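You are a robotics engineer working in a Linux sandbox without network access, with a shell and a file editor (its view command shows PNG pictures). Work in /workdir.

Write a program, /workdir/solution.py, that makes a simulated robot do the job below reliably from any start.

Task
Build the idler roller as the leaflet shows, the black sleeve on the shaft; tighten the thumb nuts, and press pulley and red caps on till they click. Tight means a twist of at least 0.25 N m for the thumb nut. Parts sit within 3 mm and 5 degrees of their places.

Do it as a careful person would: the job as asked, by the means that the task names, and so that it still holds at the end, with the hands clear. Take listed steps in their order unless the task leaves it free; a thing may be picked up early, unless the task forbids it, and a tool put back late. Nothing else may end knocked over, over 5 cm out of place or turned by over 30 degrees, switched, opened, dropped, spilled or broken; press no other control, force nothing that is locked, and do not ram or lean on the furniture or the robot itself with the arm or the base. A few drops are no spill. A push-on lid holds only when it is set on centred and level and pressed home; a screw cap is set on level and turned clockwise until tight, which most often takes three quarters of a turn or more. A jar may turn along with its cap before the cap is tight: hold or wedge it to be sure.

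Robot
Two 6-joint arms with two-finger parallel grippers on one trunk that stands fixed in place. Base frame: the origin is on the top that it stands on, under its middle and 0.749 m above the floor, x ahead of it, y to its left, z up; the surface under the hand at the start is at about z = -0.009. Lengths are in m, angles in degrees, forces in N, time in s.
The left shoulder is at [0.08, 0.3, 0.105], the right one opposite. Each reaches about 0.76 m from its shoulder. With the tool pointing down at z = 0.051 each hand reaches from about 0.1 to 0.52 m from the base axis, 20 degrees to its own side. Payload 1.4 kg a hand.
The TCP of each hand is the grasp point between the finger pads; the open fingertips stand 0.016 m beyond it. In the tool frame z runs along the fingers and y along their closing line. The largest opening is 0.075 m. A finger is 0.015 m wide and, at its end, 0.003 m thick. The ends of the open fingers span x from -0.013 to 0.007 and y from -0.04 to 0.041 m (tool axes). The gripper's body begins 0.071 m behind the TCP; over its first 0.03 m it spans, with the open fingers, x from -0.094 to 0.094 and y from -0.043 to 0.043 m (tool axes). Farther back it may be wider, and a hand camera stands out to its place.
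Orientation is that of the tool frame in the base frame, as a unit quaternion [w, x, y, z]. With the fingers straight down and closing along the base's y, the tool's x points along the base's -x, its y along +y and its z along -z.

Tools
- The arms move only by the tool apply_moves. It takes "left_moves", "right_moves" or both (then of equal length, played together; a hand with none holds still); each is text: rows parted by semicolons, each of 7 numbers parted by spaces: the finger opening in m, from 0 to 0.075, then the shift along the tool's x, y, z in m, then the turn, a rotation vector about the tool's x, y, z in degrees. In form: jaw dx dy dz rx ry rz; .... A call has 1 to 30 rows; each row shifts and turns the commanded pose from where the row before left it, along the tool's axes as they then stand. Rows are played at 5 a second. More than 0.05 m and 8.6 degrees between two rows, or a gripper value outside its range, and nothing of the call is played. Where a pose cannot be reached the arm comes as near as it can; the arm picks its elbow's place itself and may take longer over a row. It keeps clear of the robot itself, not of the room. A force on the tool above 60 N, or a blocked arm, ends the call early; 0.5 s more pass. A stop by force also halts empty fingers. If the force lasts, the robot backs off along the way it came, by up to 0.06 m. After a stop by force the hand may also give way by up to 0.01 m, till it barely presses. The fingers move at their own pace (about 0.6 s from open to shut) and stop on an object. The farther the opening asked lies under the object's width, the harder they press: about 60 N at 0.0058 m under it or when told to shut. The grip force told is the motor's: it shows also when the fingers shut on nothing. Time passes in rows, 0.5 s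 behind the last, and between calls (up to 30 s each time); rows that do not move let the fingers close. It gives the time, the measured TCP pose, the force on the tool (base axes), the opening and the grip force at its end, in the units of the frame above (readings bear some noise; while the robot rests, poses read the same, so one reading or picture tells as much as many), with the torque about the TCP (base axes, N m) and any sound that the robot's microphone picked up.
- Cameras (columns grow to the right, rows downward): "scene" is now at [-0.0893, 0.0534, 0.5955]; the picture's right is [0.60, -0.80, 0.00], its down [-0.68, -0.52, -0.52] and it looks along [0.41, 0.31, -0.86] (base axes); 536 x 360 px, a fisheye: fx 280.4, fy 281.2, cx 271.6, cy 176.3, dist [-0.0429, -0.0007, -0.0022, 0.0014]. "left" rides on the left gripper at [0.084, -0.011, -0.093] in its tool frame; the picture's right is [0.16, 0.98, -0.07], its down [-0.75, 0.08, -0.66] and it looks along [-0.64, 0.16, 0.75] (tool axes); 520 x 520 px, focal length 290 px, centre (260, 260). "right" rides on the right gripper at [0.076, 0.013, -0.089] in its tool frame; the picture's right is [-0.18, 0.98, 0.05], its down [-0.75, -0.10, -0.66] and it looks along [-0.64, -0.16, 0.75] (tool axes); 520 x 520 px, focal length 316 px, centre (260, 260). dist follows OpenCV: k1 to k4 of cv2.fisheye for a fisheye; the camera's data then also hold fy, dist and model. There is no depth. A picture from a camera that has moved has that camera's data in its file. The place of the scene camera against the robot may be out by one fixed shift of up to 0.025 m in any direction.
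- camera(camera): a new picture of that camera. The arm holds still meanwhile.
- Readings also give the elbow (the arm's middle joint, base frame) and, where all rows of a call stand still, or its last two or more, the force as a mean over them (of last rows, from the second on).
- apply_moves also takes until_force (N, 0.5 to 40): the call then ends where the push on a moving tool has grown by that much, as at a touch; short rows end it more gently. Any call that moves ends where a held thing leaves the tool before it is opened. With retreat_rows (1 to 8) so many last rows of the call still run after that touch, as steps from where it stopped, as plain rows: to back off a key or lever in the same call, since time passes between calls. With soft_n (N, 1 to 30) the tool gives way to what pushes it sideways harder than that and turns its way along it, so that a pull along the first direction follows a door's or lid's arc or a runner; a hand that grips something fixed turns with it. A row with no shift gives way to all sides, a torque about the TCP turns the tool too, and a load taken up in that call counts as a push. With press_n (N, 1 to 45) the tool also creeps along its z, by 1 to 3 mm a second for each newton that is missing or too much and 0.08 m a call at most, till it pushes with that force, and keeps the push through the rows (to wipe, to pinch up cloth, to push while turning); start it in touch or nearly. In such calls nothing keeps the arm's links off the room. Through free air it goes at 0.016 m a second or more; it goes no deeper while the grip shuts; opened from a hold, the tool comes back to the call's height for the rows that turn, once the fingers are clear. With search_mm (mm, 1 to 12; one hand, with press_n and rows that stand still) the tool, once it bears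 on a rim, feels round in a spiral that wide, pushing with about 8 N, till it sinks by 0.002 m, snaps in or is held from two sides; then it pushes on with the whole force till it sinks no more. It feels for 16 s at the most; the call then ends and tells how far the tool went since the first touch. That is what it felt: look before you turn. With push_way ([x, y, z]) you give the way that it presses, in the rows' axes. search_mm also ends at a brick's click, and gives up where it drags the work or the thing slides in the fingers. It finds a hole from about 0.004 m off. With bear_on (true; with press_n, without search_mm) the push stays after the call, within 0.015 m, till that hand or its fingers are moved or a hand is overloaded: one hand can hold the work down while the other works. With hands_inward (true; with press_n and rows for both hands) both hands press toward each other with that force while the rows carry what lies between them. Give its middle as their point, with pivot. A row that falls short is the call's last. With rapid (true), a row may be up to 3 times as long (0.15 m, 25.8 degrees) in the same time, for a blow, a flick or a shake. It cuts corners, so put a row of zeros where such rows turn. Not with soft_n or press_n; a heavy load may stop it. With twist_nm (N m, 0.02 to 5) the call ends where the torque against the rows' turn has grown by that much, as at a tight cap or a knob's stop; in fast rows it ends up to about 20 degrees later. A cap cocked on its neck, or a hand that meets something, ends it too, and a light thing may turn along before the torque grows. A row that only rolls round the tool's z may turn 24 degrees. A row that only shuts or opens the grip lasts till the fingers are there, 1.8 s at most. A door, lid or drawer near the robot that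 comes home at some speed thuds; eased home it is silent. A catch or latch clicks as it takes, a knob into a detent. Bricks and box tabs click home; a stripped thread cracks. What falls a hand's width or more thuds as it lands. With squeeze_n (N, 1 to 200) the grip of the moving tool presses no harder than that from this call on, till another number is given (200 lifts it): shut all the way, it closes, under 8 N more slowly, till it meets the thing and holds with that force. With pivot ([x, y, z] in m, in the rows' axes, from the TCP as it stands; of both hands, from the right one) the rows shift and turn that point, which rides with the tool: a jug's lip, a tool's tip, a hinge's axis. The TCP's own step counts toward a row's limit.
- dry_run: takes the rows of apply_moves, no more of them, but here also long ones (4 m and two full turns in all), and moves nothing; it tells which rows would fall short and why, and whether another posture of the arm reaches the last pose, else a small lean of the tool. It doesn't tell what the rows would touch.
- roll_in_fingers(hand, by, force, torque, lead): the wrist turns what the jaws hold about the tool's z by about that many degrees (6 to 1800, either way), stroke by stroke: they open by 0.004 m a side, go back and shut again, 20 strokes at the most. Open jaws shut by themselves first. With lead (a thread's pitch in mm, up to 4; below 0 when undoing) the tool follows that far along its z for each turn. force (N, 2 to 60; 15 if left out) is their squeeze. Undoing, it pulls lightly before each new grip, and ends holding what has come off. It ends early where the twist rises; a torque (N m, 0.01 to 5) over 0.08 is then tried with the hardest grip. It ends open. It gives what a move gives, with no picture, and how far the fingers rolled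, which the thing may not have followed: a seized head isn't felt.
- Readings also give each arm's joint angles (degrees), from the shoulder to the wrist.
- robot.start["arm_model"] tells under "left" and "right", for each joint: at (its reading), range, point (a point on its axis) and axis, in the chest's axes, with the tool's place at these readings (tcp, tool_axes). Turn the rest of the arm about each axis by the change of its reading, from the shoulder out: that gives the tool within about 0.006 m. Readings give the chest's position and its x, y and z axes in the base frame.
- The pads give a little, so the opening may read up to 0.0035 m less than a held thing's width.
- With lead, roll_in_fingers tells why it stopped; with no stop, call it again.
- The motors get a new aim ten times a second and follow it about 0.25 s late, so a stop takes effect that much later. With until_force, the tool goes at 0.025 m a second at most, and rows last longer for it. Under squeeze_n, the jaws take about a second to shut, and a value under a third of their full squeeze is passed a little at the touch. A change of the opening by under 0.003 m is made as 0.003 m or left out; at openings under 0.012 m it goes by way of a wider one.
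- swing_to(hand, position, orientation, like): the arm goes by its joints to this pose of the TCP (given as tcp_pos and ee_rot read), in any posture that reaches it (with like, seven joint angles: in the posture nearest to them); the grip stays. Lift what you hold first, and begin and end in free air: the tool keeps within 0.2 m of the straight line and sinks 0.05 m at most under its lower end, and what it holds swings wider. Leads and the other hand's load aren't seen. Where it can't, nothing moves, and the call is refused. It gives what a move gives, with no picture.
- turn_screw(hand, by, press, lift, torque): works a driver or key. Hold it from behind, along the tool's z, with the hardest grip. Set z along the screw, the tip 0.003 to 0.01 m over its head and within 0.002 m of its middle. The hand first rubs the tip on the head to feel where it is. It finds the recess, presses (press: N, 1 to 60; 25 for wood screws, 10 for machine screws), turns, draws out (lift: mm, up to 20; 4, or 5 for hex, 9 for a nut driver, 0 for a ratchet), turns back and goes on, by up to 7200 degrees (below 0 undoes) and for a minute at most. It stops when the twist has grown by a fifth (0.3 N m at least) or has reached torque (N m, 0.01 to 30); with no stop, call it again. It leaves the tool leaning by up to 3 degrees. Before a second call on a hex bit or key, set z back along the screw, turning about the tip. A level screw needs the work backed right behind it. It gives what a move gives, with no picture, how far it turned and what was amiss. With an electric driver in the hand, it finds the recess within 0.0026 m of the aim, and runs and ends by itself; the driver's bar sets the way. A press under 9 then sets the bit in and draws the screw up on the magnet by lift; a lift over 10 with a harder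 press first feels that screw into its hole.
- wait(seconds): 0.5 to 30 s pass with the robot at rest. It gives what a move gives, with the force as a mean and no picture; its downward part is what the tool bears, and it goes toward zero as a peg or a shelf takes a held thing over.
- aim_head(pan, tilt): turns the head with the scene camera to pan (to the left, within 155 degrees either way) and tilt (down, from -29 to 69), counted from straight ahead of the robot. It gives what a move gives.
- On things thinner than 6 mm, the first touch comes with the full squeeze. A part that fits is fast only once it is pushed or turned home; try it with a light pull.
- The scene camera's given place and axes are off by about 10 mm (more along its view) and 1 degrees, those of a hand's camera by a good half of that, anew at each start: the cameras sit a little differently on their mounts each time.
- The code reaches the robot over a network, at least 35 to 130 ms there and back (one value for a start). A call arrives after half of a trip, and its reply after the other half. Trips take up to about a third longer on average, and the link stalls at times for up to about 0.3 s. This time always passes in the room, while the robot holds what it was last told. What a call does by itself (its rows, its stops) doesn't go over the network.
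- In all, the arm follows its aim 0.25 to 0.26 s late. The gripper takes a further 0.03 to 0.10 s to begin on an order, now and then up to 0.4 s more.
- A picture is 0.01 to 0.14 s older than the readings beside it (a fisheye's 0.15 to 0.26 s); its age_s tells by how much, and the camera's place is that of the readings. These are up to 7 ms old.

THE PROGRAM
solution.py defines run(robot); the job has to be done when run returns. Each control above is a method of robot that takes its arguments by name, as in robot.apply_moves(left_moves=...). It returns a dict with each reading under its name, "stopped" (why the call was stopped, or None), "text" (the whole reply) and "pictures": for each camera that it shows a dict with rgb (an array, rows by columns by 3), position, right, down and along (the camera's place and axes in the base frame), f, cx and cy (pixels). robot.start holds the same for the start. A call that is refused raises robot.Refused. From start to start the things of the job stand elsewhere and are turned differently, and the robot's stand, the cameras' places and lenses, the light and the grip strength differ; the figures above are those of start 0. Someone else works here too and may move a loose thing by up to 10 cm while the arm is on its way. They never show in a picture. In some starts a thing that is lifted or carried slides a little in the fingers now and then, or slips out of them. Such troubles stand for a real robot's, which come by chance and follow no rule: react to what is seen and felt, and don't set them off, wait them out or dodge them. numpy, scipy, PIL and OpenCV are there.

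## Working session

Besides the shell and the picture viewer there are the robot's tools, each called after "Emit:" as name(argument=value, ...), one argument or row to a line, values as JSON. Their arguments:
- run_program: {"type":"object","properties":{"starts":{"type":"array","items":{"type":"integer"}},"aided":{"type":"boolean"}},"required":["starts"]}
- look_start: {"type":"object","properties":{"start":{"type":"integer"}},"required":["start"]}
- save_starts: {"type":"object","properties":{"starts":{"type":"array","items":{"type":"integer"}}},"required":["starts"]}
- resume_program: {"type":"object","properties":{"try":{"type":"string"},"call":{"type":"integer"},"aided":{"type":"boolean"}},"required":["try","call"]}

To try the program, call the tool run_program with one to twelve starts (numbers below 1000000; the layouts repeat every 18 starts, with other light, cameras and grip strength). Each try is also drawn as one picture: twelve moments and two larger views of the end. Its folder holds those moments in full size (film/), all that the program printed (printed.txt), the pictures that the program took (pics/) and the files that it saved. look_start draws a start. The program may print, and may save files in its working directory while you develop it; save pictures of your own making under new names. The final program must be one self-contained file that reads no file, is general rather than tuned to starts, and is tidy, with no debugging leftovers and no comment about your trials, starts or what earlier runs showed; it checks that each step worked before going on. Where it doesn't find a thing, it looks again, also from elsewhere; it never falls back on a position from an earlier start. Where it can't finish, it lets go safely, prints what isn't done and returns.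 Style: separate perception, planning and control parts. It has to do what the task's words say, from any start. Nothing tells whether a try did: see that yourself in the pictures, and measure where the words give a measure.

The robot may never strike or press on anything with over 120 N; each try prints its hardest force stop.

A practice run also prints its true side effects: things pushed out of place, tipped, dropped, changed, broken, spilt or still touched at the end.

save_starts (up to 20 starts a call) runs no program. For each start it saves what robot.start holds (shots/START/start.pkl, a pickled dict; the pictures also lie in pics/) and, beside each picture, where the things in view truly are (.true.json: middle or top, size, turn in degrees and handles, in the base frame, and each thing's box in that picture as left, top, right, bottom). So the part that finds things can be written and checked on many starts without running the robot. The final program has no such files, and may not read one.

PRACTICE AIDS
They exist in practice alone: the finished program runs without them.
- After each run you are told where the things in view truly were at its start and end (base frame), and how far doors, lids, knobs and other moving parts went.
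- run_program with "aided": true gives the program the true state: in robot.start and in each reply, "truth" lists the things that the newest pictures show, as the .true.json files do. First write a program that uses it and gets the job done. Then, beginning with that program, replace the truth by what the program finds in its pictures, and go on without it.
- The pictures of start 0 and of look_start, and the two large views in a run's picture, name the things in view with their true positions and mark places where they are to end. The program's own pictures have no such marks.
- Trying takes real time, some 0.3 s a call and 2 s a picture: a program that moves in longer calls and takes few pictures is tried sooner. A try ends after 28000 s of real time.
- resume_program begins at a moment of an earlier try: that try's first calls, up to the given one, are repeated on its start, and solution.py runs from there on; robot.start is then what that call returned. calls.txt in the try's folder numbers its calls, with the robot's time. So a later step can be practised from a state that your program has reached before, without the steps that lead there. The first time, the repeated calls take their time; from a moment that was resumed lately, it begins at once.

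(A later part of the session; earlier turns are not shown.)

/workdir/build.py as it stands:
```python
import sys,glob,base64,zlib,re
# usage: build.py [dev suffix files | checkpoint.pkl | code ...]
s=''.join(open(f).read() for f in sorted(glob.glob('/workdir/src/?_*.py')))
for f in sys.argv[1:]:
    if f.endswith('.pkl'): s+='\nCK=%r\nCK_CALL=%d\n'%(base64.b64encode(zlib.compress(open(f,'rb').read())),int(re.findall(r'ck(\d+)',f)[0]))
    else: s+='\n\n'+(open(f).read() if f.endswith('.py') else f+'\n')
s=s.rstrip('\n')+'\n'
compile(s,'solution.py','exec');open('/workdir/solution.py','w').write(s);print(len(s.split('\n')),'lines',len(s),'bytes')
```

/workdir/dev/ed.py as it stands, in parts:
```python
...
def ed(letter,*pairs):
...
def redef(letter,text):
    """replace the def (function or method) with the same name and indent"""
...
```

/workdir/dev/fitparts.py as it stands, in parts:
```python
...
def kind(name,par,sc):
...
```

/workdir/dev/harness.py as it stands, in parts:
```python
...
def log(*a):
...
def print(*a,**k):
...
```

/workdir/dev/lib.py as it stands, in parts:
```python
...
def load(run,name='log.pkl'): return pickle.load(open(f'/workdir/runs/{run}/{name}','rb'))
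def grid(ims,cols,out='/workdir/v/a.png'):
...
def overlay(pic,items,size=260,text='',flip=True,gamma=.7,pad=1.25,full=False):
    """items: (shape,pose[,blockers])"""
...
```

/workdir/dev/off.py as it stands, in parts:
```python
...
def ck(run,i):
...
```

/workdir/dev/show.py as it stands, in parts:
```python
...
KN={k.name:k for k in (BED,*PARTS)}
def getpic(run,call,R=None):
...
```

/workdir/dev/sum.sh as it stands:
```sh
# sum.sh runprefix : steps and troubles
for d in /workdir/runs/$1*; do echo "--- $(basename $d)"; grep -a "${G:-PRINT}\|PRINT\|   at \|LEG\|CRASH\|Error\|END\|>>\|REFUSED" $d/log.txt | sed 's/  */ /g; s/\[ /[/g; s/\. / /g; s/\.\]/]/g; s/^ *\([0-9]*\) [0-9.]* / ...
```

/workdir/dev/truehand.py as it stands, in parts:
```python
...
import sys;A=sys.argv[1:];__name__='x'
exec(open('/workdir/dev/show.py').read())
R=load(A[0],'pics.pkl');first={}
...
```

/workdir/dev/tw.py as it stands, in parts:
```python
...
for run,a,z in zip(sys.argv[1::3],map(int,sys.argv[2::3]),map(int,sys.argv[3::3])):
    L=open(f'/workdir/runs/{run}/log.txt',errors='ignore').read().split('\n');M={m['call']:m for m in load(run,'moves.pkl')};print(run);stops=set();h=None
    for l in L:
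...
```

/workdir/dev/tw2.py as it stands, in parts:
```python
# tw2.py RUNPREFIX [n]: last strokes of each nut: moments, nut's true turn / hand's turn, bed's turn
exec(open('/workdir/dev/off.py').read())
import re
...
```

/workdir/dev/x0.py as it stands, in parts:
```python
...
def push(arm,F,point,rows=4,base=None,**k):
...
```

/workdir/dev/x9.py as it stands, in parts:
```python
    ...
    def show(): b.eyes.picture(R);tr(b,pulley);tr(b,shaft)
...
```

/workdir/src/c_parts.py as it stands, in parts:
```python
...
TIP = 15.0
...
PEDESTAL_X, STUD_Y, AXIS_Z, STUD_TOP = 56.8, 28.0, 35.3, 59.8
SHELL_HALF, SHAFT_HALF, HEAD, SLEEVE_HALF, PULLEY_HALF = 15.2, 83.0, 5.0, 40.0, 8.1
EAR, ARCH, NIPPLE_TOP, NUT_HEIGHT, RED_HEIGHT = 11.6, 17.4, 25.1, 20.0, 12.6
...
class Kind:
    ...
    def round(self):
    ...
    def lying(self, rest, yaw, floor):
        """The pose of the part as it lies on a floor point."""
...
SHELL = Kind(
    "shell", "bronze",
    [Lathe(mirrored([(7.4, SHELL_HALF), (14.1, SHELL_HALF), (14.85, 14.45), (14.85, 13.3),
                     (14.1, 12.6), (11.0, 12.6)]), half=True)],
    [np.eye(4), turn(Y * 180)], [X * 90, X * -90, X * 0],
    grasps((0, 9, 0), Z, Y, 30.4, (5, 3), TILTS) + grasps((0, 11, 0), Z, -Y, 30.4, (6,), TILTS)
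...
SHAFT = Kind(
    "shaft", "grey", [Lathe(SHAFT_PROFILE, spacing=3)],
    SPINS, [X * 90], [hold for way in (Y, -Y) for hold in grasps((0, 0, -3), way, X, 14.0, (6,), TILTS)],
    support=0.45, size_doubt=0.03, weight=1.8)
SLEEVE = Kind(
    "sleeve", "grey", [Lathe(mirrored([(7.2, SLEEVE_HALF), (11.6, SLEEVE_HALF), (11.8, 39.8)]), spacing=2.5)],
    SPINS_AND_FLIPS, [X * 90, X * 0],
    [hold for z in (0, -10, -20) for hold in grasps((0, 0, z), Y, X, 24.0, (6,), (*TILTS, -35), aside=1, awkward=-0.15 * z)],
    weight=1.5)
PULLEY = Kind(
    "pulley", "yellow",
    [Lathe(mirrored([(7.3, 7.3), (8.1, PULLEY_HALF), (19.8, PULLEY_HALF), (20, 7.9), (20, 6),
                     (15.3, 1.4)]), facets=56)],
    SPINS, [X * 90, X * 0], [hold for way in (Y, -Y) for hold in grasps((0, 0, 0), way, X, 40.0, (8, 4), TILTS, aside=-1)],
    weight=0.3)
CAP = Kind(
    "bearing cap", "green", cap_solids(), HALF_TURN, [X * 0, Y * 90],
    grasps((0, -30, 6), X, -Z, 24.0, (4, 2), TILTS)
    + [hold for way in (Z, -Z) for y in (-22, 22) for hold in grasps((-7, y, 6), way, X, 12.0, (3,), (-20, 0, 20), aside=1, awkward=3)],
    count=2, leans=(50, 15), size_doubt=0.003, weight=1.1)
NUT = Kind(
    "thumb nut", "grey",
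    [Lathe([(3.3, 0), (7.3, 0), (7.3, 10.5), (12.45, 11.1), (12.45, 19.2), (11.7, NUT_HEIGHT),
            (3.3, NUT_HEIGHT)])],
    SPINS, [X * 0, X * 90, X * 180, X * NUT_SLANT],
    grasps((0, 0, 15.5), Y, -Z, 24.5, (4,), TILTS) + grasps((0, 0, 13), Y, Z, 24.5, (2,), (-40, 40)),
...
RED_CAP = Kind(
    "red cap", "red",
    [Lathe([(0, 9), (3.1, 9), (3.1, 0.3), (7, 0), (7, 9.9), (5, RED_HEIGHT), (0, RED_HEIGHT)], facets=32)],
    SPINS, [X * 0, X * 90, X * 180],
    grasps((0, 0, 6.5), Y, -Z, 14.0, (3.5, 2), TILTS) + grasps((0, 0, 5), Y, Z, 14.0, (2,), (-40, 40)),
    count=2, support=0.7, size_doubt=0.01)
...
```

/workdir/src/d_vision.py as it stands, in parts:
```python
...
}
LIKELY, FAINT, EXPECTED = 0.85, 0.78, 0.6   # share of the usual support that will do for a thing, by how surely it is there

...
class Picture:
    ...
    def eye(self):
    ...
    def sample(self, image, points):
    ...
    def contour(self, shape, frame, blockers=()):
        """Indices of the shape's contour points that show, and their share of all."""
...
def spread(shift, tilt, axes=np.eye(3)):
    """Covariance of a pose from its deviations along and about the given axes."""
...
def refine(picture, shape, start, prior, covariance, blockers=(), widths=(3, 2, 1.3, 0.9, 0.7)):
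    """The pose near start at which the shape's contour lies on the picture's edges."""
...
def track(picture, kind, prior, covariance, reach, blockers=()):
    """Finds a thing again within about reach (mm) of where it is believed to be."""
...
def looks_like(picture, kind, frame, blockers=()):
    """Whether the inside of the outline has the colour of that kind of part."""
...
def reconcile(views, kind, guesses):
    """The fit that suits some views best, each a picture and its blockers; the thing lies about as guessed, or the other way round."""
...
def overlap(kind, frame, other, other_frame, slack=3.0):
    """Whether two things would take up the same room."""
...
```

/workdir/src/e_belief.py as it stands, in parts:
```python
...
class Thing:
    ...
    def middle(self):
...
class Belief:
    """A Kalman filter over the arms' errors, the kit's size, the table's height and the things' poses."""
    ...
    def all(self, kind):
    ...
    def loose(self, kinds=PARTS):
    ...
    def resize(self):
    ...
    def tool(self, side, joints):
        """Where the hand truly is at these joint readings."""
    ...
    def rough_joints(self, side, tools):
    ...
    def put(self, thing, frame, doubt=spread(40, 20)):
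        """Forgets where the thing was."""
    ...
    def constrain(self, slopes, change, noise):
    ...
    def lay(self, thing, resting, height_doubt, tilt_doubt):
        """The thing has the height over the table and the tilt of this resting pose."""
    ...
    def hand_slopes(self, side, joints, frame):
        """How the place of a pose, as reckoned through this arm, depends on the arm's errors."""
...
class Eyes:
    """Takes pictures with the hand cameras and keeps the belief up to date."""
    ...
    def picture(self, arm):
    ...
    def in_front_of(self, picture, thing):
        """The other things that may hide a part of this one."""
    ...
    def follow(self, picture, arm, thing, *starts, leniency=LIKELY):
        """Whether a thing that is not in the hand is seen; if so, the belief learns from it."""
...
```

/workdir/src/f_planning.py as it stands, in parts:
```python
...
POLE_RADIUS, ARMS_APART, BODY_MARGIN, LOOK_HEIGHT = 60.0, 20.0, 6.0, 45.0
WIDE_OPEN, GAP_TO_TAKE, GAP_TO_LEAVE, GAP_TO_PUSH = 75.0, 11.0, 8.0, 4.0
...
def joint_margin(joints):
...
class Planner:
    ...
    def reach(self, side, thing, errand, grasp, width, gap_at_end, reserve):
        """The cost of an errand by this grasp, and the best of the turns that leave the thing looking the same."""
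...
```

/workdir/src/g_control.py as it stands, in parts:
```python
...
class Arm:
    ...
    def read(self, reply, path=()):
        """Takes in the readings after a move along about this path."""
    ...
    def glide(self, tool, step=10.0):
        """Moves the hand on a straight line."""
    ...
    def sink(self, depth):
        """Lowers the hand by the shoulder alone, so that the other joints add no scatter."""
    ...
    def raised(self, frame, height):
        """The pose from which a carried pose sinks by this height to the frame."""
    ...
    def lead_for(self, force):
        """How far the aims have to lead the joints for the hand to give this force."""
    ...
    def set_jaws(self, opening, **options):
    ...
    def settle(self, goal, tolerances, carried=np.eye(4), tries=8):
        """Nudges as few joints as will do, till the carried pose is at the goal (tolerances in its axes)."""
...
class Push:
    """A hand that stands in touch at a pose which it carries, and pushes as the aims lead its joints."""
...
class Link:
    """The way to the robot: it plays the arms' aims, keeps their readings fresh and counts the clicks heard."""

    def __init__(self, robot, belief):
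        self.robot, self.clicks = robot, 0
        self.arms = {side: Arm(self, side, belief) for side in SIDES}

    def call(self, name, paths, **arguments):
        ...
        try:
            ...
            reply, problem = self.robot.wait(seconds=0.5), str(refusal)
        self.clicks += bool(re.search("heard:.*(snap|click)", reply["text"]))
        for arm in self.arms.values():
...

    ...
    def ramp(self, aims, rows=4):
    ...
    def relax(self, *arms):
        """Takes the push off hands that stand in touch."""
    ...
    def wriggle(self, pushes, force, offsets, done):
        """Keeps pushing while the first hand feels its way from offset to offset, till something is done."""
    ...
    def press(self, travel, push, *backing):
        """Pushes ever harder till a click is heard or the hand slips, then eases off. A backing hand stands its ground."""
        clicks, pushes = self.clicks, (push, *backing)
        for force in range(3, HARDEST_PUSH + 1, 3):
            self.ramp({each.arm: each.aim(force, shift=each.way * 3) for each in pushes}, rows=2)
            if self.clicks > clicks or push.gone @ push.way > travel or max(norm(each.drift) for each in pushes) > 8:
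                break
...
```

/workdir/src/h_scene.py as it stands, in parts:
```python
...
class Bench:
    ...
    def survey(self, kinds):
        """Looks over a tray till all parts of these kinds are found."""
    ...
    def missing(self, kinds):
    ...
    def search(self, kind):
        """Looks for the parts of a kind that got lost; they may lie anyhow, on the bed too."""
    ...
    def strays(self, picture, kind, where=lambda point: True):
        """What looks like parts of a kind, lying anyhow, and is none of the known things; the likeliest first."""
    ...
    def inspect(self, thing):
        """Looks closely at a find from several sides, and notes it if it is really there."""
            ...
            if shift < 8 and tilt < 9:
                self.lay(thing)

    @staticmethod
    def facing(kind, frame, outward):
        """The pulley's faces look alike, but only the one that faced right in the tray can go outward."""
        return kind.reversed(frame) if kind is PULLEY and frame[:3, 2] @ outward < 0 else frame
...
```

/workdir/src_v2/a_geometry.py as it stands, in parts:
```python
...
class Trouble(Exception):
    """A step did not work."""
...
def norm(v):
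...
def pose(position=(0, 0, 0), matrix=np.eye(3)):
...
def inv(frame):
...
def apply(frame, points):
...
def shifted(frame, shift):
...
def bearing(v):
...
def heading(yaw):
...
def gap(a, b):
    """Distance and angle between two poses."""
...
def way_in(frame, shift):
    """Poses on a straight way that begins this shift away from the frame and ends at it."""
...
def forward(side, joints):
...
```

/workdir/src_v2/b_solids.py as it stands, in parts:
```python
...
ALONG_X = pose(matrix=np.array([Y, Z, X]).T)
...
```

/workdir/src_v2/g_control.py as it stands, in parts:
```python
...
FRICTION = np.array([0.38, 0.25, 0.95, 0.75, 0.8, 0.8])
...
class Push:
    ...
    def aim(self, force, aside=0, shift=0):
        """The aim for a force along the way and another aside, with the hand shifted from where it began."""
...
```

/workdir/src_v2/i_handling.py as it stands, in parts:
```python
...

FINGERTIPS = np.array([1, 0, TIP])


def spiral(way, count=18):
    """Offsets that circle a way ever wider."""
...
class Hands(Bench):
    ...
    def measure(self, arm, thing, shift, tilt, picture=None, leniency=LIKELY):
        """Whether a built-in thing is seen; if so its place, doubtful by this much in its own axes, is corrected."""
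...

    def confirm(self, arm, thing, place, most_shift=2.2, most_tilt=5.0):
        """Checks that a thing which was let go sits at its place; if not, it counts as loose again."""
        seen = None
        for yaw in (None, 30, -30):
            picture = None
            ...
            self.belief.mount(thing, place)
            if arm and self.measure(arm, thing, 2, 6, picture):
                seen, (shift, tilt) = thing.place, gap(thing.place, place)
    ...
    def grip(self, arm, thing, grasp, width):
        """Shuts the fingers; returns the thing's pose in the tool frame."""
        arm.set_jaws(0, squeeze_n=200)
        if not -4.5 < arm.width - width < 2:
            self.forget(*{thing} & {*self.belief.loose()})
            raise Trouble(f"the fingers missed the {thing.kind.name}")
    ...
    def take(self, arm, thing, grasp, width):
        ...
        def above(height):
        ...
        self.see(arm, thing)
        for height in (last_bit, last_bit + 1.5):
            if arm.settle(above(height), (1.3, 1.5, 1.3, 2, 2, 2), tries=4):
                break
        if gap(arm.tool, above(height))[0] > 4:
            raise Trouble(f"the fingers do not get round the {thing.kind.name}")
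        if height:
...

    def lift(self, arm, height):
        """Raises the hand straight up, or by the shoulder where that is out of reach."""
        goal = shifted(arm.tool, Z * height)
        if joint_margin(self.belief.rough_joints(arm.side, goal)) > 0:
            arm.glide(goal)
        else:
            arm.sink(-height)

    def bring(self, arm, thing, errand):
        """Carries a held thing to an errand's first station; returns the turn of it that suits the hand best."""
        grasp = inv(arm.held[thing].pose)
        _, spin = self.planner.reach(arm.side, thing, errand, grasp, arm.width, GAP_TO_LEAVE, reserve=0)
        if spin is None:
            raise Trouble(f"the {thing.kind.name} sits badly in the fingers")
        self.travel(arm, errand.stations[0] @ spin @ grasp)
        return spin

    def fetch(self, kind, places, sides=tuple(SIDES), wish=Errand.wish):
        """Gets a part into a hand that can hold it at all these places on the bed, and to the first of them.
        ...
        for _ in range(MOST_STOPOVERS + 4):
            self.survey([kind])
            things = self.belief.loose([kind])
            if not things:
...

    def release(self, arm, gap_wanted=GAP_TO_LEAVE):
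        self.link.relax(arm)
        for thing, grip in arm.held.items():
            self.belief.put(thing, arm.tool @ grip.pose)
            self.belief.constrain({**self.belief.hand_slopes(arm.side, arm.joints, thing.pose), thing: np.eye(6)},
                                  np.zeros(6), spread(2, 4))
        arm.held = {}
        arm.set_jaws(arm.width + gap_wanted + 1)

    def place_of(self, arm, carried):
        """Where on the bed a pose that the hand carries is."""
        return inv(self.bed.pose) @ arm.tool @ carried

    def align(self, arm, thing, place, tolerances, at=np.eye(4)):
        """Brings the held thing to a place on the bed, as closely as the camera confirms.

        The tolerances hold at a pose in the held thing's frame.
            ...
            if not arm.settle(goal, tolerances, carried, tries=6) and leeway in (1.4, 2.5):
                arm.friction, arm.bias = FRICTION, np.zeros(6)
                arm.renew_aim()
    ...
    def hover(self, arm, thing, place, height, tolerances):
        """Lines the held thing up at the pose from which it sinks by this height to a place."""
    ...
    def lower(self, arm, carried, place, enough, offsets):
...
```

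```bash
cd /workdir && cat > /tmp/e1.py <<'EOF'
exec(open('dev/ed.py').read())
ed('g',
'''keeps their readings fresh and counts the clicks heard."""''','''keeps their readings fresh and listens for a click."""''',
'self.robot, self.clicks = robot, 0','self.robot, self.clicked = robot, False',
'self.clicks += bool(','self.clicked |= bool(',
'''        clicks, pushes = self.clicks, (push, *backing)
''','''        pushes = (push, *backing)
''',
'if self.clicks > clicks or push.gone','if self.clicked or push.gone')
ed('i',
'''        arm.set_jaws(0, squeeze_n=200)
''','''        arm.set_jaws(0, squeeze_n=200)
        arm.load = thing.kind.weight
''',
'''        for height in (last_bit, last_bit + 1.5):
            if arm.settle(above(height), (1.3, 1.5, 1.3, 2, 2, 2), tries=4):
                break
        if gap(arm.tool, above(height))[0] > 4:
''','''        for height in (last_bit, last_bit + 2, last_bit + 4):
            if height > last_bit:
                self.link.relax(arm)
                arm.sink(-3)
            goal = arm.raised(above(0), height)
            if arm.settle(goal, (1.3, 1.5, 1.3, 2, 2, 2), tries=3):
                break
        if gap(arm.tool, goal)[0] > 4:
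''',
'''            self.survey([kind])
''','''            if kind not in self.unseen or not self.belief.loose([kind]):
                self.search(kind)
''',
'''        self.lay(thing)
        self.lift(arm, LOOK_HEIGHT)
''','''        self.lay(thing)
        if abs(arm.tool[2, 1]) > 0.4:
            arm.glide(arm.tool @ pose(Z * -15))
        self.lift(arm, LOOK_HEIGHT)
''',
'arm.friction, arm.bias = FRICTION, np.zeros(6)','arm.friction, arm.bias = np.zeros((2, 6))')
redef('i','''
    def lift(self, arm, height):
        """Raises the hand straight up, or by the shoulder where that is out of reach. If it is held back, it lets go."""
        start, goal = arm.tool, shifted(arm.tool, Z * height)
        if joint_margin(self.belief.rough_joints(arm.side, goal)) > 0:
            arm.glide(goal)
        else:
            arm.sink(-height)
        if (forward(arm.side, arm.aim) - forward(arm.side, arm.motors))[2, 3] > 999:
            arm.glide(start)
            if arm.opening < arm.width - 3:
                self.release(arm)
            else:
                arm.set_jaws(arm.width - 4)
            raise Trouble(f"the {arm.side} hand is caught")
''')
redef('i','''
    def release(self, arm, gap_wanted=GAP_TO_LEAVE):
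        """Opens the fingers, though not so far that they wedge themselves between other things."""
        with contextlib.suppress(Trouble):
            self.link.relax(arm)
        for thing, grip in arm.held.items():
            self.belief.put(thing, arm.tool @ grip.pose)
            self.belief.constrain({**self.belief.hand_slopes(arm.side, arm.joints, thing.pose), thing: np.eye(6)},
                                  np.zeros(6), spread(2, 4))
        arm.held, gripped = {}, arm.width
        for _ in range(2):
            arm.set_jaws(gripped + gap_wanted + 1)
            if arm.width > arm.opening - 2:
                return
        arm.set_jaws(max(arm.width - 3, gripped + 3))
''')
EOF
python /tmp/e1.py; cat dev/off.py; cat dev/show.py; cat dev/s2.sh; ls runs | tail -13
```

```text
# offline: load a checkpoint;  b=loadck(path)
exec(open('/workdir/dev/lib.py').read());use('abcdefghij',globals())
import os;os.chdir('/tmp')
exec(open('/workdir/dev/harness.py').read());DV.robot=None;print=_print
def loadck(p):
    b=_U(open('/workdir/runs/'+p,'rb')).load();b.belief.resize();b.planner.goals=[];b.planner.mishaps=[];b.furnish();return b
def at_call(b,run,call):
    """puts things and arms as they were in the picture nearest to the call"""
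    R=[r for r in load(run,'pics.pkl') if 'side' in r];r=min(R,key=lambda r:abs(r['call']-call))
    K={k.name:k for k in (BED,*PARTS)};b.belief.things=[b.bed]+[Thing(K[n],p) for n,p in r['things'] if n!='bed']
    for s,a in b.arms.items():
        a.slack=np.zeros(6);a.motors=a.aim=r['joints'] if s==r['side'] else b.planner.parking(s)
    return r
import glob
def ck(run,i):
    f=sorted(glob.glob('/workdir/runs/%s/ck*'%run));return loadck(f[min(i,len(f)-1)][14:])
def desc(l): return l and (l.side[0],[i for i,g in enumerate(l.thing.kind.grasps) if np.allclose(g,l.grasp)][0],l.stopover and l.stopover.stations[-1][:3,3].round().tolist())
# show.py run cols size spec...   spec = call[:kindprefix[:pad]] ; no kind -> whole picture ; kind '-' raw zoom on the fingertips
exec(open('/workdir/dev/lib.py').read());use('abcd',globals())
KN={k.name:k for k in (BED,*PARTS)}
def getpic(run,call,R=None):
    run=glob.glob(f'/workdir/runs/{run}')[0];R=R or pickle.load(open(run+'/pics.pkl','rb'));R=[r for r in R if 'side' in r]
    i=min(range(len(R)),key=lambda i:abs(R[i]['call']-call));r=R[i]
    fs=[f for f in sorted(glob.glob(run+'/pics/*.png'),key=lambda f:int(f.split('/')[-1].split('_')[0])) if 'scene' not in f]
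    rgb=cv2.imdecode(np.frombuffer(r['jpg'],np.uint8),1) if r.get('jpg') else cv2.imread(fs[len(fs)-len(R)+i])[:,:,::-1].copy()
    for k in KN.values(): k.resize(r['scale'])
    return Picture(rgb,r['focal'],r['centre'],r['camera'],r['white'],[(hand_shape(r['side'],round(r['width'])),r['tool'])]),r
if __name__=='__main__':
    ims=[];run=sys.argv[1]
    for spec in sys.argv[4:]:
        if '_' in spec: run=spec;continue
        s=spec.split(':');P,r=getpic(run,int(s[0]));F=r['fits'];size=int(sys.argv[3])
        if len(s)>1 and s[1]=='-':
            u=P.project(apply(r['tool'],[0,0,TIP])).astype(int);h=int(s[2]) if len(s)>2 else 90;k=size/2/h
            im=cv2.warpAffine(P.rgb,np.array([[-k,0,size/2+u[0]*k],[0,-k,size/2+u[1]*k]]),(size,size),flags=cv2.INTER_CUBIC);im=(255*(im/255.)**.7).astype(np.uint8);cv2.putText(im,str(r['call']),(3,13),0,.45,(255,255,0));ims.append(im);continue
        if len(s)>1: F=[f for f in F if s[1] in f['kind']][:1] or F
        items=[(KN[f['kind']].shape,P.camera@f['pose']) for f in F]
        items=[(a,b,[x for x in items if x[1] is not b]) for a,b in items]
        ims.append(overlay(P,items,size,'%d '%r['call']+' '.join('%.2f'%f['support'] for f in F[:4]),full=len(s)==1,pad=float(s[2]) if len(s)>2 else 1.6))
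    grid(ims,int(sys.argv[2]))
W=${W:-210} sh /workdir/dev/sum.sh $1 | grep -v " LEG\|heard: snap\|torque grew" | sed 's/PRINT Trouble with//; s/ < persist.*//; s/:[0-9]* </ </g; s/:[0-9]*$//; s/  */ /g'
053_start64
054_start72
054_start73
054_start74
054_start75
054_start76
054_start78
054_start80
054_start81
054_start82
054_start83
054_start84
054_start88
```

```bash
cd /workdir && cat > /tmp/e2.py <<'EOF'
exec(open('dev/ed.py').read())
ed('i',"if (forward(arm.side, arm.aim) - forward(arm.side, arm.motors))[2, 3] > 999:","if goal[2, 3] - arm.tool[2, 3] > 11:")
EOF
python /tmp/e2.py
cat > /tmp/t30.py <<'EOF'
# supports at empty / full seats
import re
exec(open('/workdir/dev/off.py').read())
src=open('/workdir/dev/show.py').read();exec(src[src.index('KN='):src.index("if __name__")])
HU,HD=HOLLOW_UP,HOLLOW_DOWN
res={}
for run in sys.argv[1:]:
    run='054_start'+run
    R=load(run,'pics.pkl');L=open(f'/workdir/runs/{run}/log.txt').read()
    st={int(m[2]):int(m[1]) for m in re.finditer(r'^ *(\d+) +[\d.]+ == STEP (\d+)',L,re.M)}
    en={int(m[2]):int(m[1]) for m in re.finditer(r'^ *(\d+) +[\d.]+ == RESULT (\d+) True',L,re.M)}
    for r in [r for r in R if 'side' in r][::2]:
        f=[f for f in r['fits'] if f['kind']=='bed' and f['ok']]
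        if not f: continue
        P,_=getpic(run,r['call'],R);bed=P.camera@f[0]['pose'];s=r['scale']
        b0=[p for n,p in r['things'] if n=='bed'][0]
        pl=lambda x,y,z,m=np.eye(3):pose(np.array([x,y,z])*s,m)
        seats=[('lo',1,SHELL,pl(PEDESTAL_X,0,AXIS_Z,HU)),('lo',2,SHELL,pl(-PEDESTAL_X,0,AXIS_Z,HU)),('shaft',3,SHAFT,pl(-20,0,AXIS_Z-.3)@ALONG_X),('sleeve',4,SLEEVE,pl(0,0,AXIS_Z-.3)@ALONG_X),
          ('up',7,SHELL,pl(PEDESTAL_X,0,AXIS_Z,HD)),('up',8,SHELL,pl(-PEDESTAL_X,0,AXIS_Z,HD)),('cap',9,CAP,pl(PEDESTAL_X,0,AXIS_Z)),('cap',10,CAP,pl(-PEDESTAL_X,0,AXIS_Z)),
          ('red',15,RED_CAP,pl(PEDESTAL_X,0,RED_CAP_Z+1)),('red',17,RED_CAP,pl(-PEDESTAL_X,0,RED_CAP_Z+1))]+[('nut',11+i,NUT,pl(e*PEDESTAL_X,a*STUD_Y,AXIS_Z+EAR+4)) for i,(e,a) in enumerate([(1,1),(1,-1),(-1,1),(-1,-1)])]
        B=Belief();B.values['scale'][0]=s;B.resize();E=Eyes(None,B)
        for nm,k,kind,place in seats:
            empty=k-1 in st and k in st and st.get(k-2,0)<r['call']<=st[k]
            full=k in en and en[k]<r['call']<st.get(k+2,1e9)
            if not(empty or full): continue
            t=Thing(kind,bed@place);B.things=[Thing(KN[n],bed@inv(b0)@p) for n,p in r['things']]
            B.things=[x for x in B.things if not(x.kind is kind and norm(x.middle-t.middle)<10)]
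            if P.contour(*t.solid,E.in_front_of(P,t))[1]<0.4 or norm(t.middle-P.eye)>230: continue
            sh=(0.5,0.5,3) if nm=='nut' else 2;n=int(np.broadcast_to(sh,3)[2]*1.5)
            d=spread(sh,1 if nm=='nut' else 6,t.pose)+spread(.3,.5)
            bl=E.in_front_of(P,t)
            fit=max((refine(P,kind.shape,t.pose@pose(Z*1.5*j),t.pose,d,bl) for j in range(-n,n+1)),key=lambda f:f.support)
            col=kind.colour=='grey' or looks_like(P,kind,fit.pose,bl)
            res.setdefault((nm,full),[]).append(fit.support/kind.support*(1 if col else -1))
for k in sorted(res): v=np.sort(res[k]);print(k,len(v),np.percentile(v,[0,5,25,50,75,95,100]).round(2),'>.85',(v>.85).mean().round(2),'>1',(v>1).mean().round(2),'>1.1',(v>1.1).mean().round(2))
EOF
(timeout 550 python /tmp/t30.py 80 74 > /tmp/o1.txt 2>&1 &) ; timeout 550 python /tmp/t30.py 82 84 ; sleep 5; cat /tmp/o1.txt
```

```text
('cap', False) 9 [0.53 0.54 0.57 0.6  0.69 0.77 0.79] >.85 0.0 >1 0.0 >1.1 0.0
('lo', False) 12 [-0.83 -0.81 -0.7  -0.62 -0.57 -0.47 -0.45] >.85 0.0 >1 0.0 >1.1 0.0
('lo', True) 4 [1.43 1.45 1.51 1.56 1.59 1.62 1.63] >.85 1.0 >1 1.0 >1.1 1.0
('nut', False) 56 [0.03 0.06 0.11 0.17 0.31 0.5  0.59] >.85 0.0 >1 0.0 >1.1 0.0
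('nut', True) 38 [0.88 0.9  0.97 1.03 1.1  1.24 1.34] >.85 1.0 >1 0.66 >1.1 0.26
('red', False) 4 [-0.7  -0.68 -0.59 -0.51 -0.45 -0.45 -0.45] >.85 0.0 >1 0.0 >1.1 0.0
('shaft', False) 8 [0.12 0.18 0.3  0.4  0.73 0.77 0.78] >.85 0.0 >1 0.0 >1.1 0.0
('shaft', True) 4 [1.59 1.62 1.73 1.86 1.94 1.95 1.95] >.85 1.0 >1 1.0 >1.1 1.0
('sleeve', False) 8 [0.19 0.22 0.33 0.39 0.53 0.58 0.6 ] >.85 0.0 >1 0.0 >1.1 0.0
('sleeve', True) 2 [1.35 1.35 1.37 1.39 1.42 1.44 1.44] >.85 1.0 >1 1.0 >1.1 1.0
('up', False) 9 [-0.97 -0.97 -0.95 -0.88 -0.59  0.98  1.08] >.85 0.11 >1 0.11 >1.1 0.0
('up', True) 1 [1.61 1.61 1.61 1.61 1.61 1.61 1.61] >.85 1.0 >1 1.0 >1.1 1.0
('cap', False) 11 [0.67 0.7  0.75 0.78 0.8  0.9  0.95] >.85 0.18 >1 0.0 >1.1 0.0
('cap', True) 6 [1.18 1.19 1.24 1.27 1.27 1.42 1.47] >.85 1.0 >1 1.0 >1.1 1.0
('lo', False) 10 [-0.8  -0.8  -0.78 -0.75 -0.68 -0.6  -0.6 ] >.85 0.0 >1 0.0 >1.1 0.0
('lo', True) 4 [1.63 1.63 1.65 1.67 1.68 1.69 1.69] >.85 1.0 >1 1.0 >1.1 1.0
('nut', False) 49 [0.08 0.12 0.17 0.24 0.32 0.52 0.67] >.85 0.0 >1 0.0 >1.1 0.0
('nut', True) 32 [1.05 1.06 1.15 1.27 1.3  1.35 1.38] >.85 1.0 >1 1.0 >1.1 0.84
('red', False) 11 [-0.95 -0.84 -0.6  -0.47 -0.44 -0.4  -0.39] >.85 0.0 >1 0.0 >1.1 0.0
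('shaft', False) 7 [0.15 0.19 0.28 0.3  0.52 0.77 0.85] >.85 0.0 >1 0.0 >1.1 0.0
('shaft', True) 4 [1.64 1.65 1.67 1.71 1.75 1.79 1.8 ] >.85 1.0 >1 1.0 >1.1 1.0
('sleeve', False) 5 [0.12 0.15 0.29 0.39 0.4  0.64 0.7 ] >.85 0.0 >1 0.0 >1.1 0.0
('sleeve', True) 4 [1.18 1.19 1.24 1.27 1.28 1.3  1.3 ] >.85 1.0 >1 1.0 >1.1 1.0
('up', False) 8 [-1.04 -0.98 -0.83 -0.66  0.62  0.74  0.79] >.85 0.0 >1 0.0 >1.1 0.0
```

```bash
cd /workdir && grep -n "goal\[2, 3\] - arm.tool" src/i_*.py && cat > /tmp/e3.py <<'EOF'
exec(open('dev/ed.py').read())
ed('d',"LIKELY, FAINT, EXPECTED = 0.85, 0.78, 0.6   # share of the usual support that will do for a thing, by how surely it is there",
"# Shares of the usual support that will do for a thing, by how surely it is there.\nDOUBTFUL, LIKELY, FAINT, EXPECTED = 1.12, 0.85, 0.78, 0.6")
ed('i',
'def confirm(self, arm, thing, place, most_shift=2.2, most_tilt=5.0):','def confirm(self, arm, thing, place, leniency=LIKELY):',
'''        seen = None
        for yaw in (None, 30, -30):''','''        seen, (most_shift, most_tilt) = None, PLAY[thing.kind]
        for yaw in (None, 30, -30):''',
'self.measure(arm, thing, 2, 6, picture):','self.measure(arm, thing, 2, 6, picture, leniency):',
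'''FINGERTIPS = np.array([1, 0, TIP])
''','''FINGERTIPS = np.array([1, 0, TIP])
# By what shift and tilt a part may be seen off its place, before the later steps bring it home.
PLAY = {SHELL: (2.2, 5), SHAFT: (6, 7), SLEEVE: (3.5, 3), PULLEY: (9, 8), CAP: (2.2, 5), NUT: (6.5, 10), RED_CAP: (3, 12)}
''')
EOF
grep -n "most_shift\|most_tilt" src/*.py; grep -h "measure True shell" runs/054*/log.txt | head -5; grep -h -B3 "measure True shell" runs/054*/log.txt | grep "shell ok" | awk '{$1="";$2="";$3="";print}' | head -60
```

```text
120:        if goal[2, 3] - arm.tool[2, 3] > 11:
src/i_handling.py:50:    def confirm(self, arm, thing, place, most_shift=2.2, most_tilt=5.0):
src/i_handling.py:60:                if shift < most_shift and tilt < most_tilt:
src/j_job.py:88:        self.leave(arm, shell, seat, most_tilt=15)
src/j_job.py:98:        self.leave(arm, shaft, seat, most_shift=6, most_tilt=7)
src/j_job.py:186:        self.leave(right, sleeve, seat, most_shift=3.5, most_tilt=3)
src/j_job.py:196:        self.leave(right, pulley, seat, most_shift=6, most_tilt=8)
src/j_job.py:336:        self.leave(arm, red_cap, shifted(seat, Z), most_shift=3, most_tilt=12)
 117  173.7   measure True shell [53.5  0.5 32.2]
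 143  205.7   measure True shell [-53.3   0.2  32.9]
 559  819.1   measure True shell [52.7  0.2 34. ]
 612  891.1   measure True shell [-52.5   0.3  34.1]
 615  895.4   measure True shell [-52.8  -0.6  33.1]
   shell ok s0.84 v0.62 [ 0.5 -0.3 -1.1 -0.1 -0.5 -0.1] m0
   shell ok s0.85 v0.56 [ 0.3 -0.1 -0.3 0.3 0.2 0.2] m0
   shell ok s0.85 v0.68 [ 0.5 0.7 0.9 0.1 -0. 0.7] m0
   shell ok s0.84 v0.69 [-0.1 -1.1 1.2 5.3 -4.1 1.4] m2
   shell ok s0.62 v0.65 [-0.8 -0.3 0. 0.6 0.8 0.7] m0
   shell ok s0.84 v0.51 [ 0.3 0.3 -0.5 -0.2 -1.2 -0.4] m0
   shell ok s0.83 v0.51 [ 0.5 0.2 -0.6 -0.3 -1.1 -0.3] m0
   shell ok s0.87 v0.68 [ 0.6 0.3 -0.7 -0.9 -2.9 0.1] m0
   shell ok s0.83 v0.59 [ 0.9 -0.4 -1.2 0.7 -1. 0.4] m1
   shell ok s0.86 v0.52 [-0.1 -0.3 -0.2 0.4 0.1 -0.4] m0
   shell ok s0.81 v0.71 [ 0. -1. 0.2 6.4 2.2 2. ] m2
   shell ok s0.70 v0.65 [-0.3 -0.5 -0.3 2.8 -1. -1.9] m1
   shell ok s0.83 v0.59 [ 0.1 0.6 -0.2 -0.4 0.2 0.2] m0
   shell ok s0.83 v0.64 [ 0.5 0.6 -1.2 0.4 -2.4 -0.2] m1
   shell ok s0.80 v0.76 [ 0.1 0.5 0.8 -1.1 0.5 -0.5] m0
   shell ok s0.78 v0.55 [ 0.7 0.3 -0.8 -1. 0.1 -0.1] m0
   shell ok s0.87 v0.59 [ 0.6 0.3 0.2 0.5 -0. 0.2] m0
   shell ok s0.85 v0.64 [ 0.2 -0.2 0.1 0.6 -0.2 -0.4] m0
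   shell ok s0.84 v0.54 [ 1. -0.3 -1.3 1. 0.1 0.6] m1
   shell ok s0.79 v0.60 [ 0.7 -0.4 -0.9 0.4 -1.8 0.4] m0
   shell ok s0.80 v0.68 [-0.1 0.5 0.4 1. -0.3 0.3] m0
   shell ok s0.86 v0.64 [-0.2 -0.3 -0.3 0. -0.3 -0.5] m0
   shell ok s0.85 v0.57 [ 0.9 0.7 -1.2 0.2 -0.1 0.2] m1
   shell ok s0.81 v0.62 [ 1.3 -0.2 -1.4 0.2 -0.4 -0.2] m1
   shell ok s0.77 v0.69 [ 0.2 1. 0.8 -0.4 0.1 0.1] m0
   shell ok s0.84 v0.66 [-0.2 -0.2 0.3 0.6 0. -0.3] m0
   shell ok s0.79 v0.48 [ 0.7 -0.2 -0.7 0.6 -0.6 0.6] m0
   shell ok s0.73 v0.62 [ 0. -0.3 -0.2 0.3 -1. 0.2] m0
   shell ok s0.73 v0.60 [ 0.4 0.5 -0.5 -0.7 0.1 -0.1] m0
   shell ok s0.81 v0.57 [ 0.7 0.6 -1.2 -0.2 -1.3 -0.5] m1
   shell ok s0.80 v0.68 [0.1 1.1 1.1 1.1 0.9 0.1] m1
   shell ok s0.88 v0.65 [0.2 0.2 0. 0.1 0.2 0.2] m0
   shell ok s0.75 v0.61 [ 0.4 0.5 -1.1 0.5 -1.4 -0.2] m0
   shell ok s0.61 v0.75 [ 3.8 0.9 -0.5 2.5 -5.2 0.1] m5
   shell ok s0.73 v0.61 [ 0. 0.4 -0.6 0.2 -0.3 -0.3] m0
   shell ok s0.88 v0.54 [ 0.4 0. -0.4 1.1 -2.6 0.4] m0
   shell ok s0.82 v0.55 [ 0.1 -0.2 -0.5 -0.1 -0.9 0.3] m0
   shell ok s0.90 v0.44 [-0.3 -0.1 -0. -0.9 -0. 0.1] m0
   shell ok s0.85 v0.65 [-0.8 -0.7 -0.4 0.8 -1.4 -0.4] m0
   shell ok s0.78 v0.43 [ 0.7 -0.4 -0.7 -0.1 -0.3 -0.4] m0
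   shell ok s0.63 v0.72 [ 0.5 -1.3 0.3 8.4 6.3 0.2] m4
```

```bash
cd /workdir && cat >> /tmp/e3.py <<'EOF'
ed('i','''PLAY[thing.kind]
''','''PLAY[thing.kind]
        if thing.kind is SHELL and place[2, 1] < 0:
            most_tilt *= 3      # the upper shell will roll it straight
''')
ed('j',
'''        self.clicks_before = {}     # thing to be pressed on -> clicks heard before it was set on
''','''        self.retrying = False
''',
'''            try:
                if attempt:
                    self.free_hands()
                if attempt and step != self.prepare:
''','''            self.retrying = attempt > 0
            try:
                if self.retrying:
                    self.free_hands()
                if self.retrying and step != self.prepare:
''',
'except Trouble as trouble:','except (Trouble, ValueError, LookupError) as trouble:',
'''    def leave(self, arm, thing, place, **limits):
        self.release(arm)
        self.lift(arm, 35)
        self.confirm(arm, thing, place, **limits)
''','''    def leave(self, arm, thing, place):
        self.release(arm)
        self.lift(arm, 35)
        self.confirm(arm, thing, place)

    def found_at(self, kind, place):
        """The part that a failed attempt has left at this place after all, if there is one."""
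        lost = Thing(kind, self.bed.pose @ place)
        thing = next((thing for thing in self.belief.all(kind) if norm(thing.middle - lost.middle) < 10), lost)
        if self.retrying and (thing is not lost or self.missing([kind])):
            with contextlib.suppress(Trouble):
                self.confirm(None, thing, place, DOUBTFUL if kind in LIKE_THEIR_SEATS else LIKELY)
                return thing
        return None
''',
'''ATTEMPTS = 8
''','''LIKE_THEIR_SEATS = (SHELL, SHAFT, CAP)                  # whose empty seats show many of their edges
ATTEMPTS = 8
''',
'''        arm, shell, (*_, seat) = self.fetch(SHELL, way_in(seat, Z * 30))
''','''        if self.found_at(SHELL, seat):
            return
        arm, shell, (*_, seat) = self.fetch(SHELL, way_in(seat, Z * 30))
''',
'self.leave(arm, shell, seat, most_tilt=15)','self.leave(arm, shell, seat)',
'''40 * np.maximum(tools[:, :3, 2] @ self.bed.pose[:3, 0] + 0.35, 0)**2

''','''40 * (tools[:, :3, 2] @ self.bed.pose[:3, 0] + 0.35)**2

        if self.found_at(SLEEVE, later[-1]):
            return
''',
'right.bias = right.bias + right.lead_for(Z * 1.5)','right.load = SLEEVE.weight + SHAFT.weight / 2',
'''        right.bias = np.zeros(6)
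        self.lower''','''        right.load = 0
        self.lower''',
', most_shift=3.5, most_tilt=3)',')',
'''        if self.link.clicks == self.clicks_before[pulley]:
            self.link.press''','''        if not self.link.clicked:
            self.link.press''',
'''        if self.link.clicks == self.clicks_before[pulley]:
            raise Trouble("the pulley did not click")
''','''        self.expect_click(pulley)
''',
'''    def lay_upper_shell(self, end):''','''    def expect_click(self, thing):
        if not self.link.clicked:
            raise Trouble(f"the {thing.kind.name} did not click")
        self.link.clicked = False

    def lay_upper_shell(self, end):''',
'''        arm, shell, (*_, seat) = self.fetch(SHELL, way_in(seat, Z * 35)''','''        if self.found_at(SHELL, seat):
            return
        arm, shell, (*_, seat) = self.fetch(SHELL, way_in(seat, Z * 35)''',
'''        arm, cap, (*_, seat) = self.fetch''','''        if self.found_at(CAP, seat):
            return
        arm, cap, (*_, seat) = self.fetch''',
'nut, carried = self.sitting(NUT, seat), None','nut, carried = self.found_at(NUT, (seat + start) / 2), None',
'''            arm.follow(spun(turns[reached()::-1], 2, grasp))
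''','''            way_back = spun(turns[reached()::-1], 9, grasp)
            arm.follow(way_back)
            if gap(arm.tool, self.belief.tool(arm.side, way_back[-1]))[0] > 10:
                raise Trouble(f"something is in the {arm.side} hand's way")
''',
'''        arm, red_cap, (*_, seat) = self.fetch(RED_CAP, way_in(seat, Z * 30))
        self.clicks_before[red_cap] = self.link.clicks
''','''        if self.found_at(RED_CAP, shifted(seat, Z)):
            return
        arm, red_cap, (*_, seat) = self.fetch(RED_CAP, way_in(seat, Z * 30))
        self.link.clicked = False
''',
'''        self.link.press(7, Push(arm, arm.held[red_cap].pose, -Z))
        self.leave(arm, red_cap, shifted(seat, Z), most_shift=3, most_tilt=12)
''','''        if not self.link.clicked:
            self.link.press(7, Push(arm, arm.held[red_cap].pose, -Z))
        self.leave(arm, red_cap, shifted(seat, Z))
''',
'''        if self.link.clicks == self.clicks_before[red_cap]:
            arm =''','''        if not self.link.clicked:
            arm =''',
'''        if self.link.clicks == self.clicks_before[red_cap]:
            raise Trouble("the red cap did not click")
''','''        self.expect_click(red_cap)
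''')
redef('j','''
    def lay_shaft(self):
        seat = self.on_axis(SHAFT_BACK)
        if self.found_at(SHAFT, seat):
            return
        for shaft in self.belief.loose([SHAFT]):
            self.inspect(shaft)
        arm, shaft, (*_, seat) = self.fetch(SHAFT, way_in(seat, Z * 45))
        self.hover(arm, shaft, shifted(seat, Z * 4), 8, (1, 1, 1.5, 1, 1, 10))
        arm.glide(self.bed.pose @ shifted(seat, Z * 2) @ inv(arm.held[shaft].pose), 5)
        if not self.lower(arm, arm.held[shaft].pose, seat, 3, []):
            raise Trouble("the shaft does not go down into the shells")
        self.leave(arm, shaft, seat)
''')
redef('j','''
    def set_on_pulley(self):
        left, right, seat = self.arms["left"], self.arms["right"], self.on_axis(MOUTH_X + PULLEY_HALF)
        if self.found_at(PULLEY, seat):
            return
        self.link.clicked = False
        pulley, carried, (seat,), tips = self.thread(PULLEY, PULLEY_HALF, [seat], self.camera_outward)
        way, short = self.bed.pose[:3, 0], self.place_of(right, carried)[0, 3] - seat[0, 3]
        self.link.ramp({right: Push(right, carried, -way).aim(6, shift=-way * short), left: Push(left, tips, way).aim(6)}, rows=8)
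        self.link.relax(left, right)
        self.leave(right, pulley, seat)
''')
ed('i','self.link.wriggle([push], 3, offsets','self.link.wriggle([push], 4, offsets')
EOF
python /tmp/e3.py && python build.py && grep -n "clicks" src/*.py dev/harness.py; cat /tmp/t20.py | head -40
```

```text
2868 lines 146188 bytes
__name__='x'
exec(open('/workdir/dev/show.py').read())
run='054_start76';R=load(run,'pics.pkl');ims=[]
for c in (966,969,974,1009,1196,1204):
    P,r=getpic(run,c,R)
    for rests in ([X*90],[X*68],[X*0,X*180]):
        F=detect(P,NUT,r['table']+2,rests,lambda p:norm(p-P.eye)<380)
        print(c,rests[0][0],[(f.pose[:3,3].round().tolist(),round(f.support,2)) for f in F])
    t=[t for t in r['truth'] if t['name']=='thumb nut' and t['tilt']>30][0]
    f=max((track(P,NUT,NUT.lying(X*t['tilt'],y,np.r_[np.array(t['centre'][:2])*1000,r['table']]),spread(8,(2,2,10)),12) for y in range(0,360,15)),key=lambda f:f.support)
    print('  true',t['centre'],t['tilt'],f.support)
    ims.append(overlay(P,[(NUT.shape,f.pose)],220,'%d %.2f'%(c,f.support),pad=2))
for c in (982,1174,1215,1235,1262,1286):
    P,r=getpic(run,c,R);f=[f for f in r['fits'] if 'nut' in f['kind']][-1]
    ims.append(overlay(P,[(NUT.shape,P.camera@f['pose'])],220,'%d %.2f'%(c,f['support']),pad=2.5))
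grid(ims,6)
```

```bash
cd /workdir && cat > /tmp/t31.py <<'EOF'
import re,time
exec(open('/workdir/dev/off.py').read())
src=open('/workdir/dev/show.py').read();exec(src[src.index('KN='):src.index("if __name__")])
run='054_start76';R=load(run,'pics.pkl');b=ck(run,11)
def setup(c):
    P,r=getpic(run,c,R)
    b.bed.pose=[p for n,p in r['things'] if n=='bed'][0]
    b.belief.things=[b.bed]+[Thing(KN[n],p) for n,p in r['things'] if n!='bed' and not(n=='thumb nut' and abs(p[2,2])<.7)]
    return P,r
for c in map(int,sys.argv[1:]):
    P,r=setup(c);t0=time.time()
    tr_=[(np.round(np.array(t['centre'])*1000).tolist(),t['tilt']) for t in r['truth'] if t['name']=='thumb nut' and t['tilt']>30]
    print(c,'true',tr_)
    for kind in (NUT,SHELL,CAP,RED_CAP,SLEEVE,SHAFT,PULLEY):
        t0=time.time();S=b.strays(P,kind)
        print('   ',kind.name,'%.1fs'%(time.time()-t0),[(s.middle.round().tolist(),round(s.pose[2,2],2),round(s.support/kind.support,2)) for s in S])
        if S:
            t0=time.time();f=reconcile([(P,b.eyes.in_front_of(P,S[0]))],kind,[S[0].pose]);print('       rec %.1fs'%(time.time()-t0),round(f.support/kind.support,2),f.shown,f.pose[:3,2].round(2))
EOF
(timeout 550 python /tmp/t31.py 966 974 1009 1204 > /tmp/o1.txt 2>&1 &) ; timeout 550 python /tmp/t31.py 1215 1235 1262 1286 ; sleep 10; cat /tmp/o1.txt
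```

```text
1215 true [([236.0, 28.0, 8.0], 68)]
    thumb nut 2.2s [([80.0, 328.0, 18.0], np.float64(0.02), np.float64(1.01))]
       rec 0.2s 1.13 1.0 [0.99 0.04 0.1 ]
    shell 0.2s []
    bearing cap 0.5s []
    red cap 0.2s []
    sleeve 0.5s [([56.0, 194.0, 8.0], np.float64(0.02), np.float64(0.87))]
       rec 0.2s 1.09 0.950610154286367 [ 1.   -0.    0.07]
    shaft 0.4s [([220.0, 312.0, 1.0], np.float64(0.03), np.float64(1.4)), ([87.0, 271.0, 9.0], np.float64(0.01), np.float64(1.2)), ([302.0, 228.0, 6.0], np.float64(0.0), np.float64(1.06))]
       rec 0.2s 1.02 1.0 [ 0.1  -0.99 -0.02]
    pulley 0.1s []
1235 true [([236.0, 28.0, 8.0], 68)]
    thumb nut 1.8s []
    shell 0.1s []
    bearing cap 0.0s []
    red cap 0.2s []
    sleeve 0.4s []
    shaft 0.3s []
    pulley 0.1s []
1262 true [([236.0, 28.0, 8.0], 68)]
    thumb nut 1.5s []
    shell 0.1s []
    bearing cap 0.2s []
    red cap 0.2s []
    sleeve 0.4s []
    shaft 0.3s [([202.0, 931.0, 13.0], np.float64(-0.06), np.float64(1.56))]
       rec 0.2s 1.25 1.0 [-0.43 -0.9  -0.13]
    pulley 0.1s []
1286 true [([236.0, 28.0, 8.0], 68)]
    thumb nut 1.4s []
    shell 0.1s []
    bearing cap 0.2s []
    red cap 0.2s []
    sleeve 0.3s []
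    shaft 0.3s [([282.0, 946.0, 11.0], np.float64(-0.06), np.float64(1.64)), ([238.0, 682.0, 9.0], np.float64(-0.0), np.float64(0.85))]
       rec 0.2s 1.31 1.0 [-0.37 -0.91 -0.16]
    pulley 0.1s []
966 true [([225.0, 24.0, 10.0], 90)]
    thumb nut 2.2s [([368.0, -27.0, 14.0], np.float64(0.38), np.float64(0.8))]
       rec 0.0s 0.0 0.0 [-0.92 -0.08  0.38]
    shell 0.3s []
    bearing cap 0.7s []
    red cap 0.2s []
    sleeve 0.4s [([287.0, 97.0, 11.0], np.float64(-0.04), np.float64(1.03))]
       rec 0.2s 1.2 0.7847762678699214 [0.04 1.   0.01]
    shaft 0.3s [([268.0, 90.0, 12.0], np.float64(-0.02), np.float64(0.97)), ([198.0, -150.0, 10.0], np.float64(-0.0), np.float64(0.8))]
       rec 0.3s 0.83 1.0 [-0.01  0.99 -0.12]
    pulley 0.1s []
974 true [([225.0, 24.0, 10.0], 90)]
    thumb nut 1.9s []
    shell 0.4s []
    bearing cap 0.4s []
    red cap 0.2s []
    sleeve 0.4s []
    shaft 0.4s []
    pulley 0.2s []
1009 true [([236.0, 28.0, 8.0], 68)]
    thumb nut 2.7s []
    shell 0.7s []
    bearing cap 0.8s []
    red cap 0.2s []
    sleeve 0.5s []
    shaft 0.4s []
    pulley 0.3s []
1204 true [([236.0, 28.0, 8.0], 68)]
    thumb nut 2.3s [([314.0, 12.0, 43.0], np.float64(0.37), np.float64(1.08)), ([346.0, -20.0, 13.0], np.float64(-0.01), np.float64(0.91)), ([327.0, 158.0, 46.0], np.float64(-0.02), np.float64(0.89)), ([371.0, 21.0, 52.0], np.float64(0.38), np.float64(0.83)), ([238.0, 35.0, 6.0], np.float64(-0.0), np.float64(0.8))]
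       rec 0.0s 0.0 0.0 [-0.29  0.88  0.37]
    shell 0.5s []
    bearing cap 0.8s []
    red cap 0.2s []
    sleeve 0.5s [([288.0, 96.0, 11.0], np.float64(0.04), np.float64(1.09)), ([263.0, 123.0, 45.0], np.float64(-0.0), np.float64(0.84))]
       rec 0.2s 1.09 0.764469770371372 [-0.09 -0.99  0.08]
    shaft 0.4s [([272.0, 108.0, 7.0], np.float64(-0.02), np.float64(1.06)), ([294.0, 230.0, 14.0], np.float64(0.02), np.float64(0.87))]
       rec 0.3s 0.93 0.8246515447483308 [ 0.11 -0.94 -0.33]
    pulley 0.2s []
```

```bash
cd /workdir && cat > /tmp/t32.py <<'EOF'
exec(open('/tmp/t31.py').read().split('for c in map')[0])
ims=[]
def kn(picture,frame):
    facing = bearing(apply(inv(frame), picture.eye))
    side = np.array([heading(facing + aside) * 12.4 + Z * 15 for aside in np.arange(-52, 53, 7.5)])
    light = picture.sample(picture.features[..., 0], apply(frame, side * NUT.shape.scale))
    return np.median(abs(np.diff(light, 2)))/light.mean()
for c in (966,969,974,1009,1196,1204):
    P,r=setup(c)
    t=[t for t in r['truth'] if t['name']=='thumb nut' and t['tilt']>30][0]
    f=max((track(P,NUT,NUT.lying(X*t['tilt'],y,np.r_[np.array(t['centre'][:2])*1000,r['table']]),spread(8,(2,2,10)),12) for y in range(0,360,15)),key=lambda f:f.support)
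    print(c,f.support,f.shown,kn(P,f.pose),looks_like(P,NUT,f.pose),norm(f.pose[:3,3]-P.eye),[x.kind.name for x in b.belief.things if overlap(NUT,f.pose,x.kind,x.pose,4)])
    ims.append(overlay(P,[(NUT.shape,f.pose)],220,'%d %.2f'%(c,f.support),pad=2))
for c in (1215,966,1204,1262):
    P,r=setup(c)
    for k in (NUT,SLEEVE,SHAFT):
        for s in b.strays(P,k)[:3]: ims.append(overlay(P,[s.solid],220,'%d %.2f %.2f'%(c,s.support,kn(P,s.pose)),pad=2 if k is NUT else 1.3))
grid(ims,6)
EOF
python /tmp/t32.py
```

```text
966 0.5548222812002374 1.0 0.29619464 True 223.27095191854912 []
969 0.6151172044813618 1.0 0.29652253 True 276.3539165591216 []
974 0.4324090558139277 1.0 0.121773705 True 272.2293461872121 []
1009 0.5243505762360965 1.0 0.20876683 True 208.87616746393155 []
1196 0.5941502963959435 0.6810205775618122 0.067099206 True 268.7413270911648 []
1204 0.5455433821158032 1.0 0.34806478 True 275.413390081213 []
```

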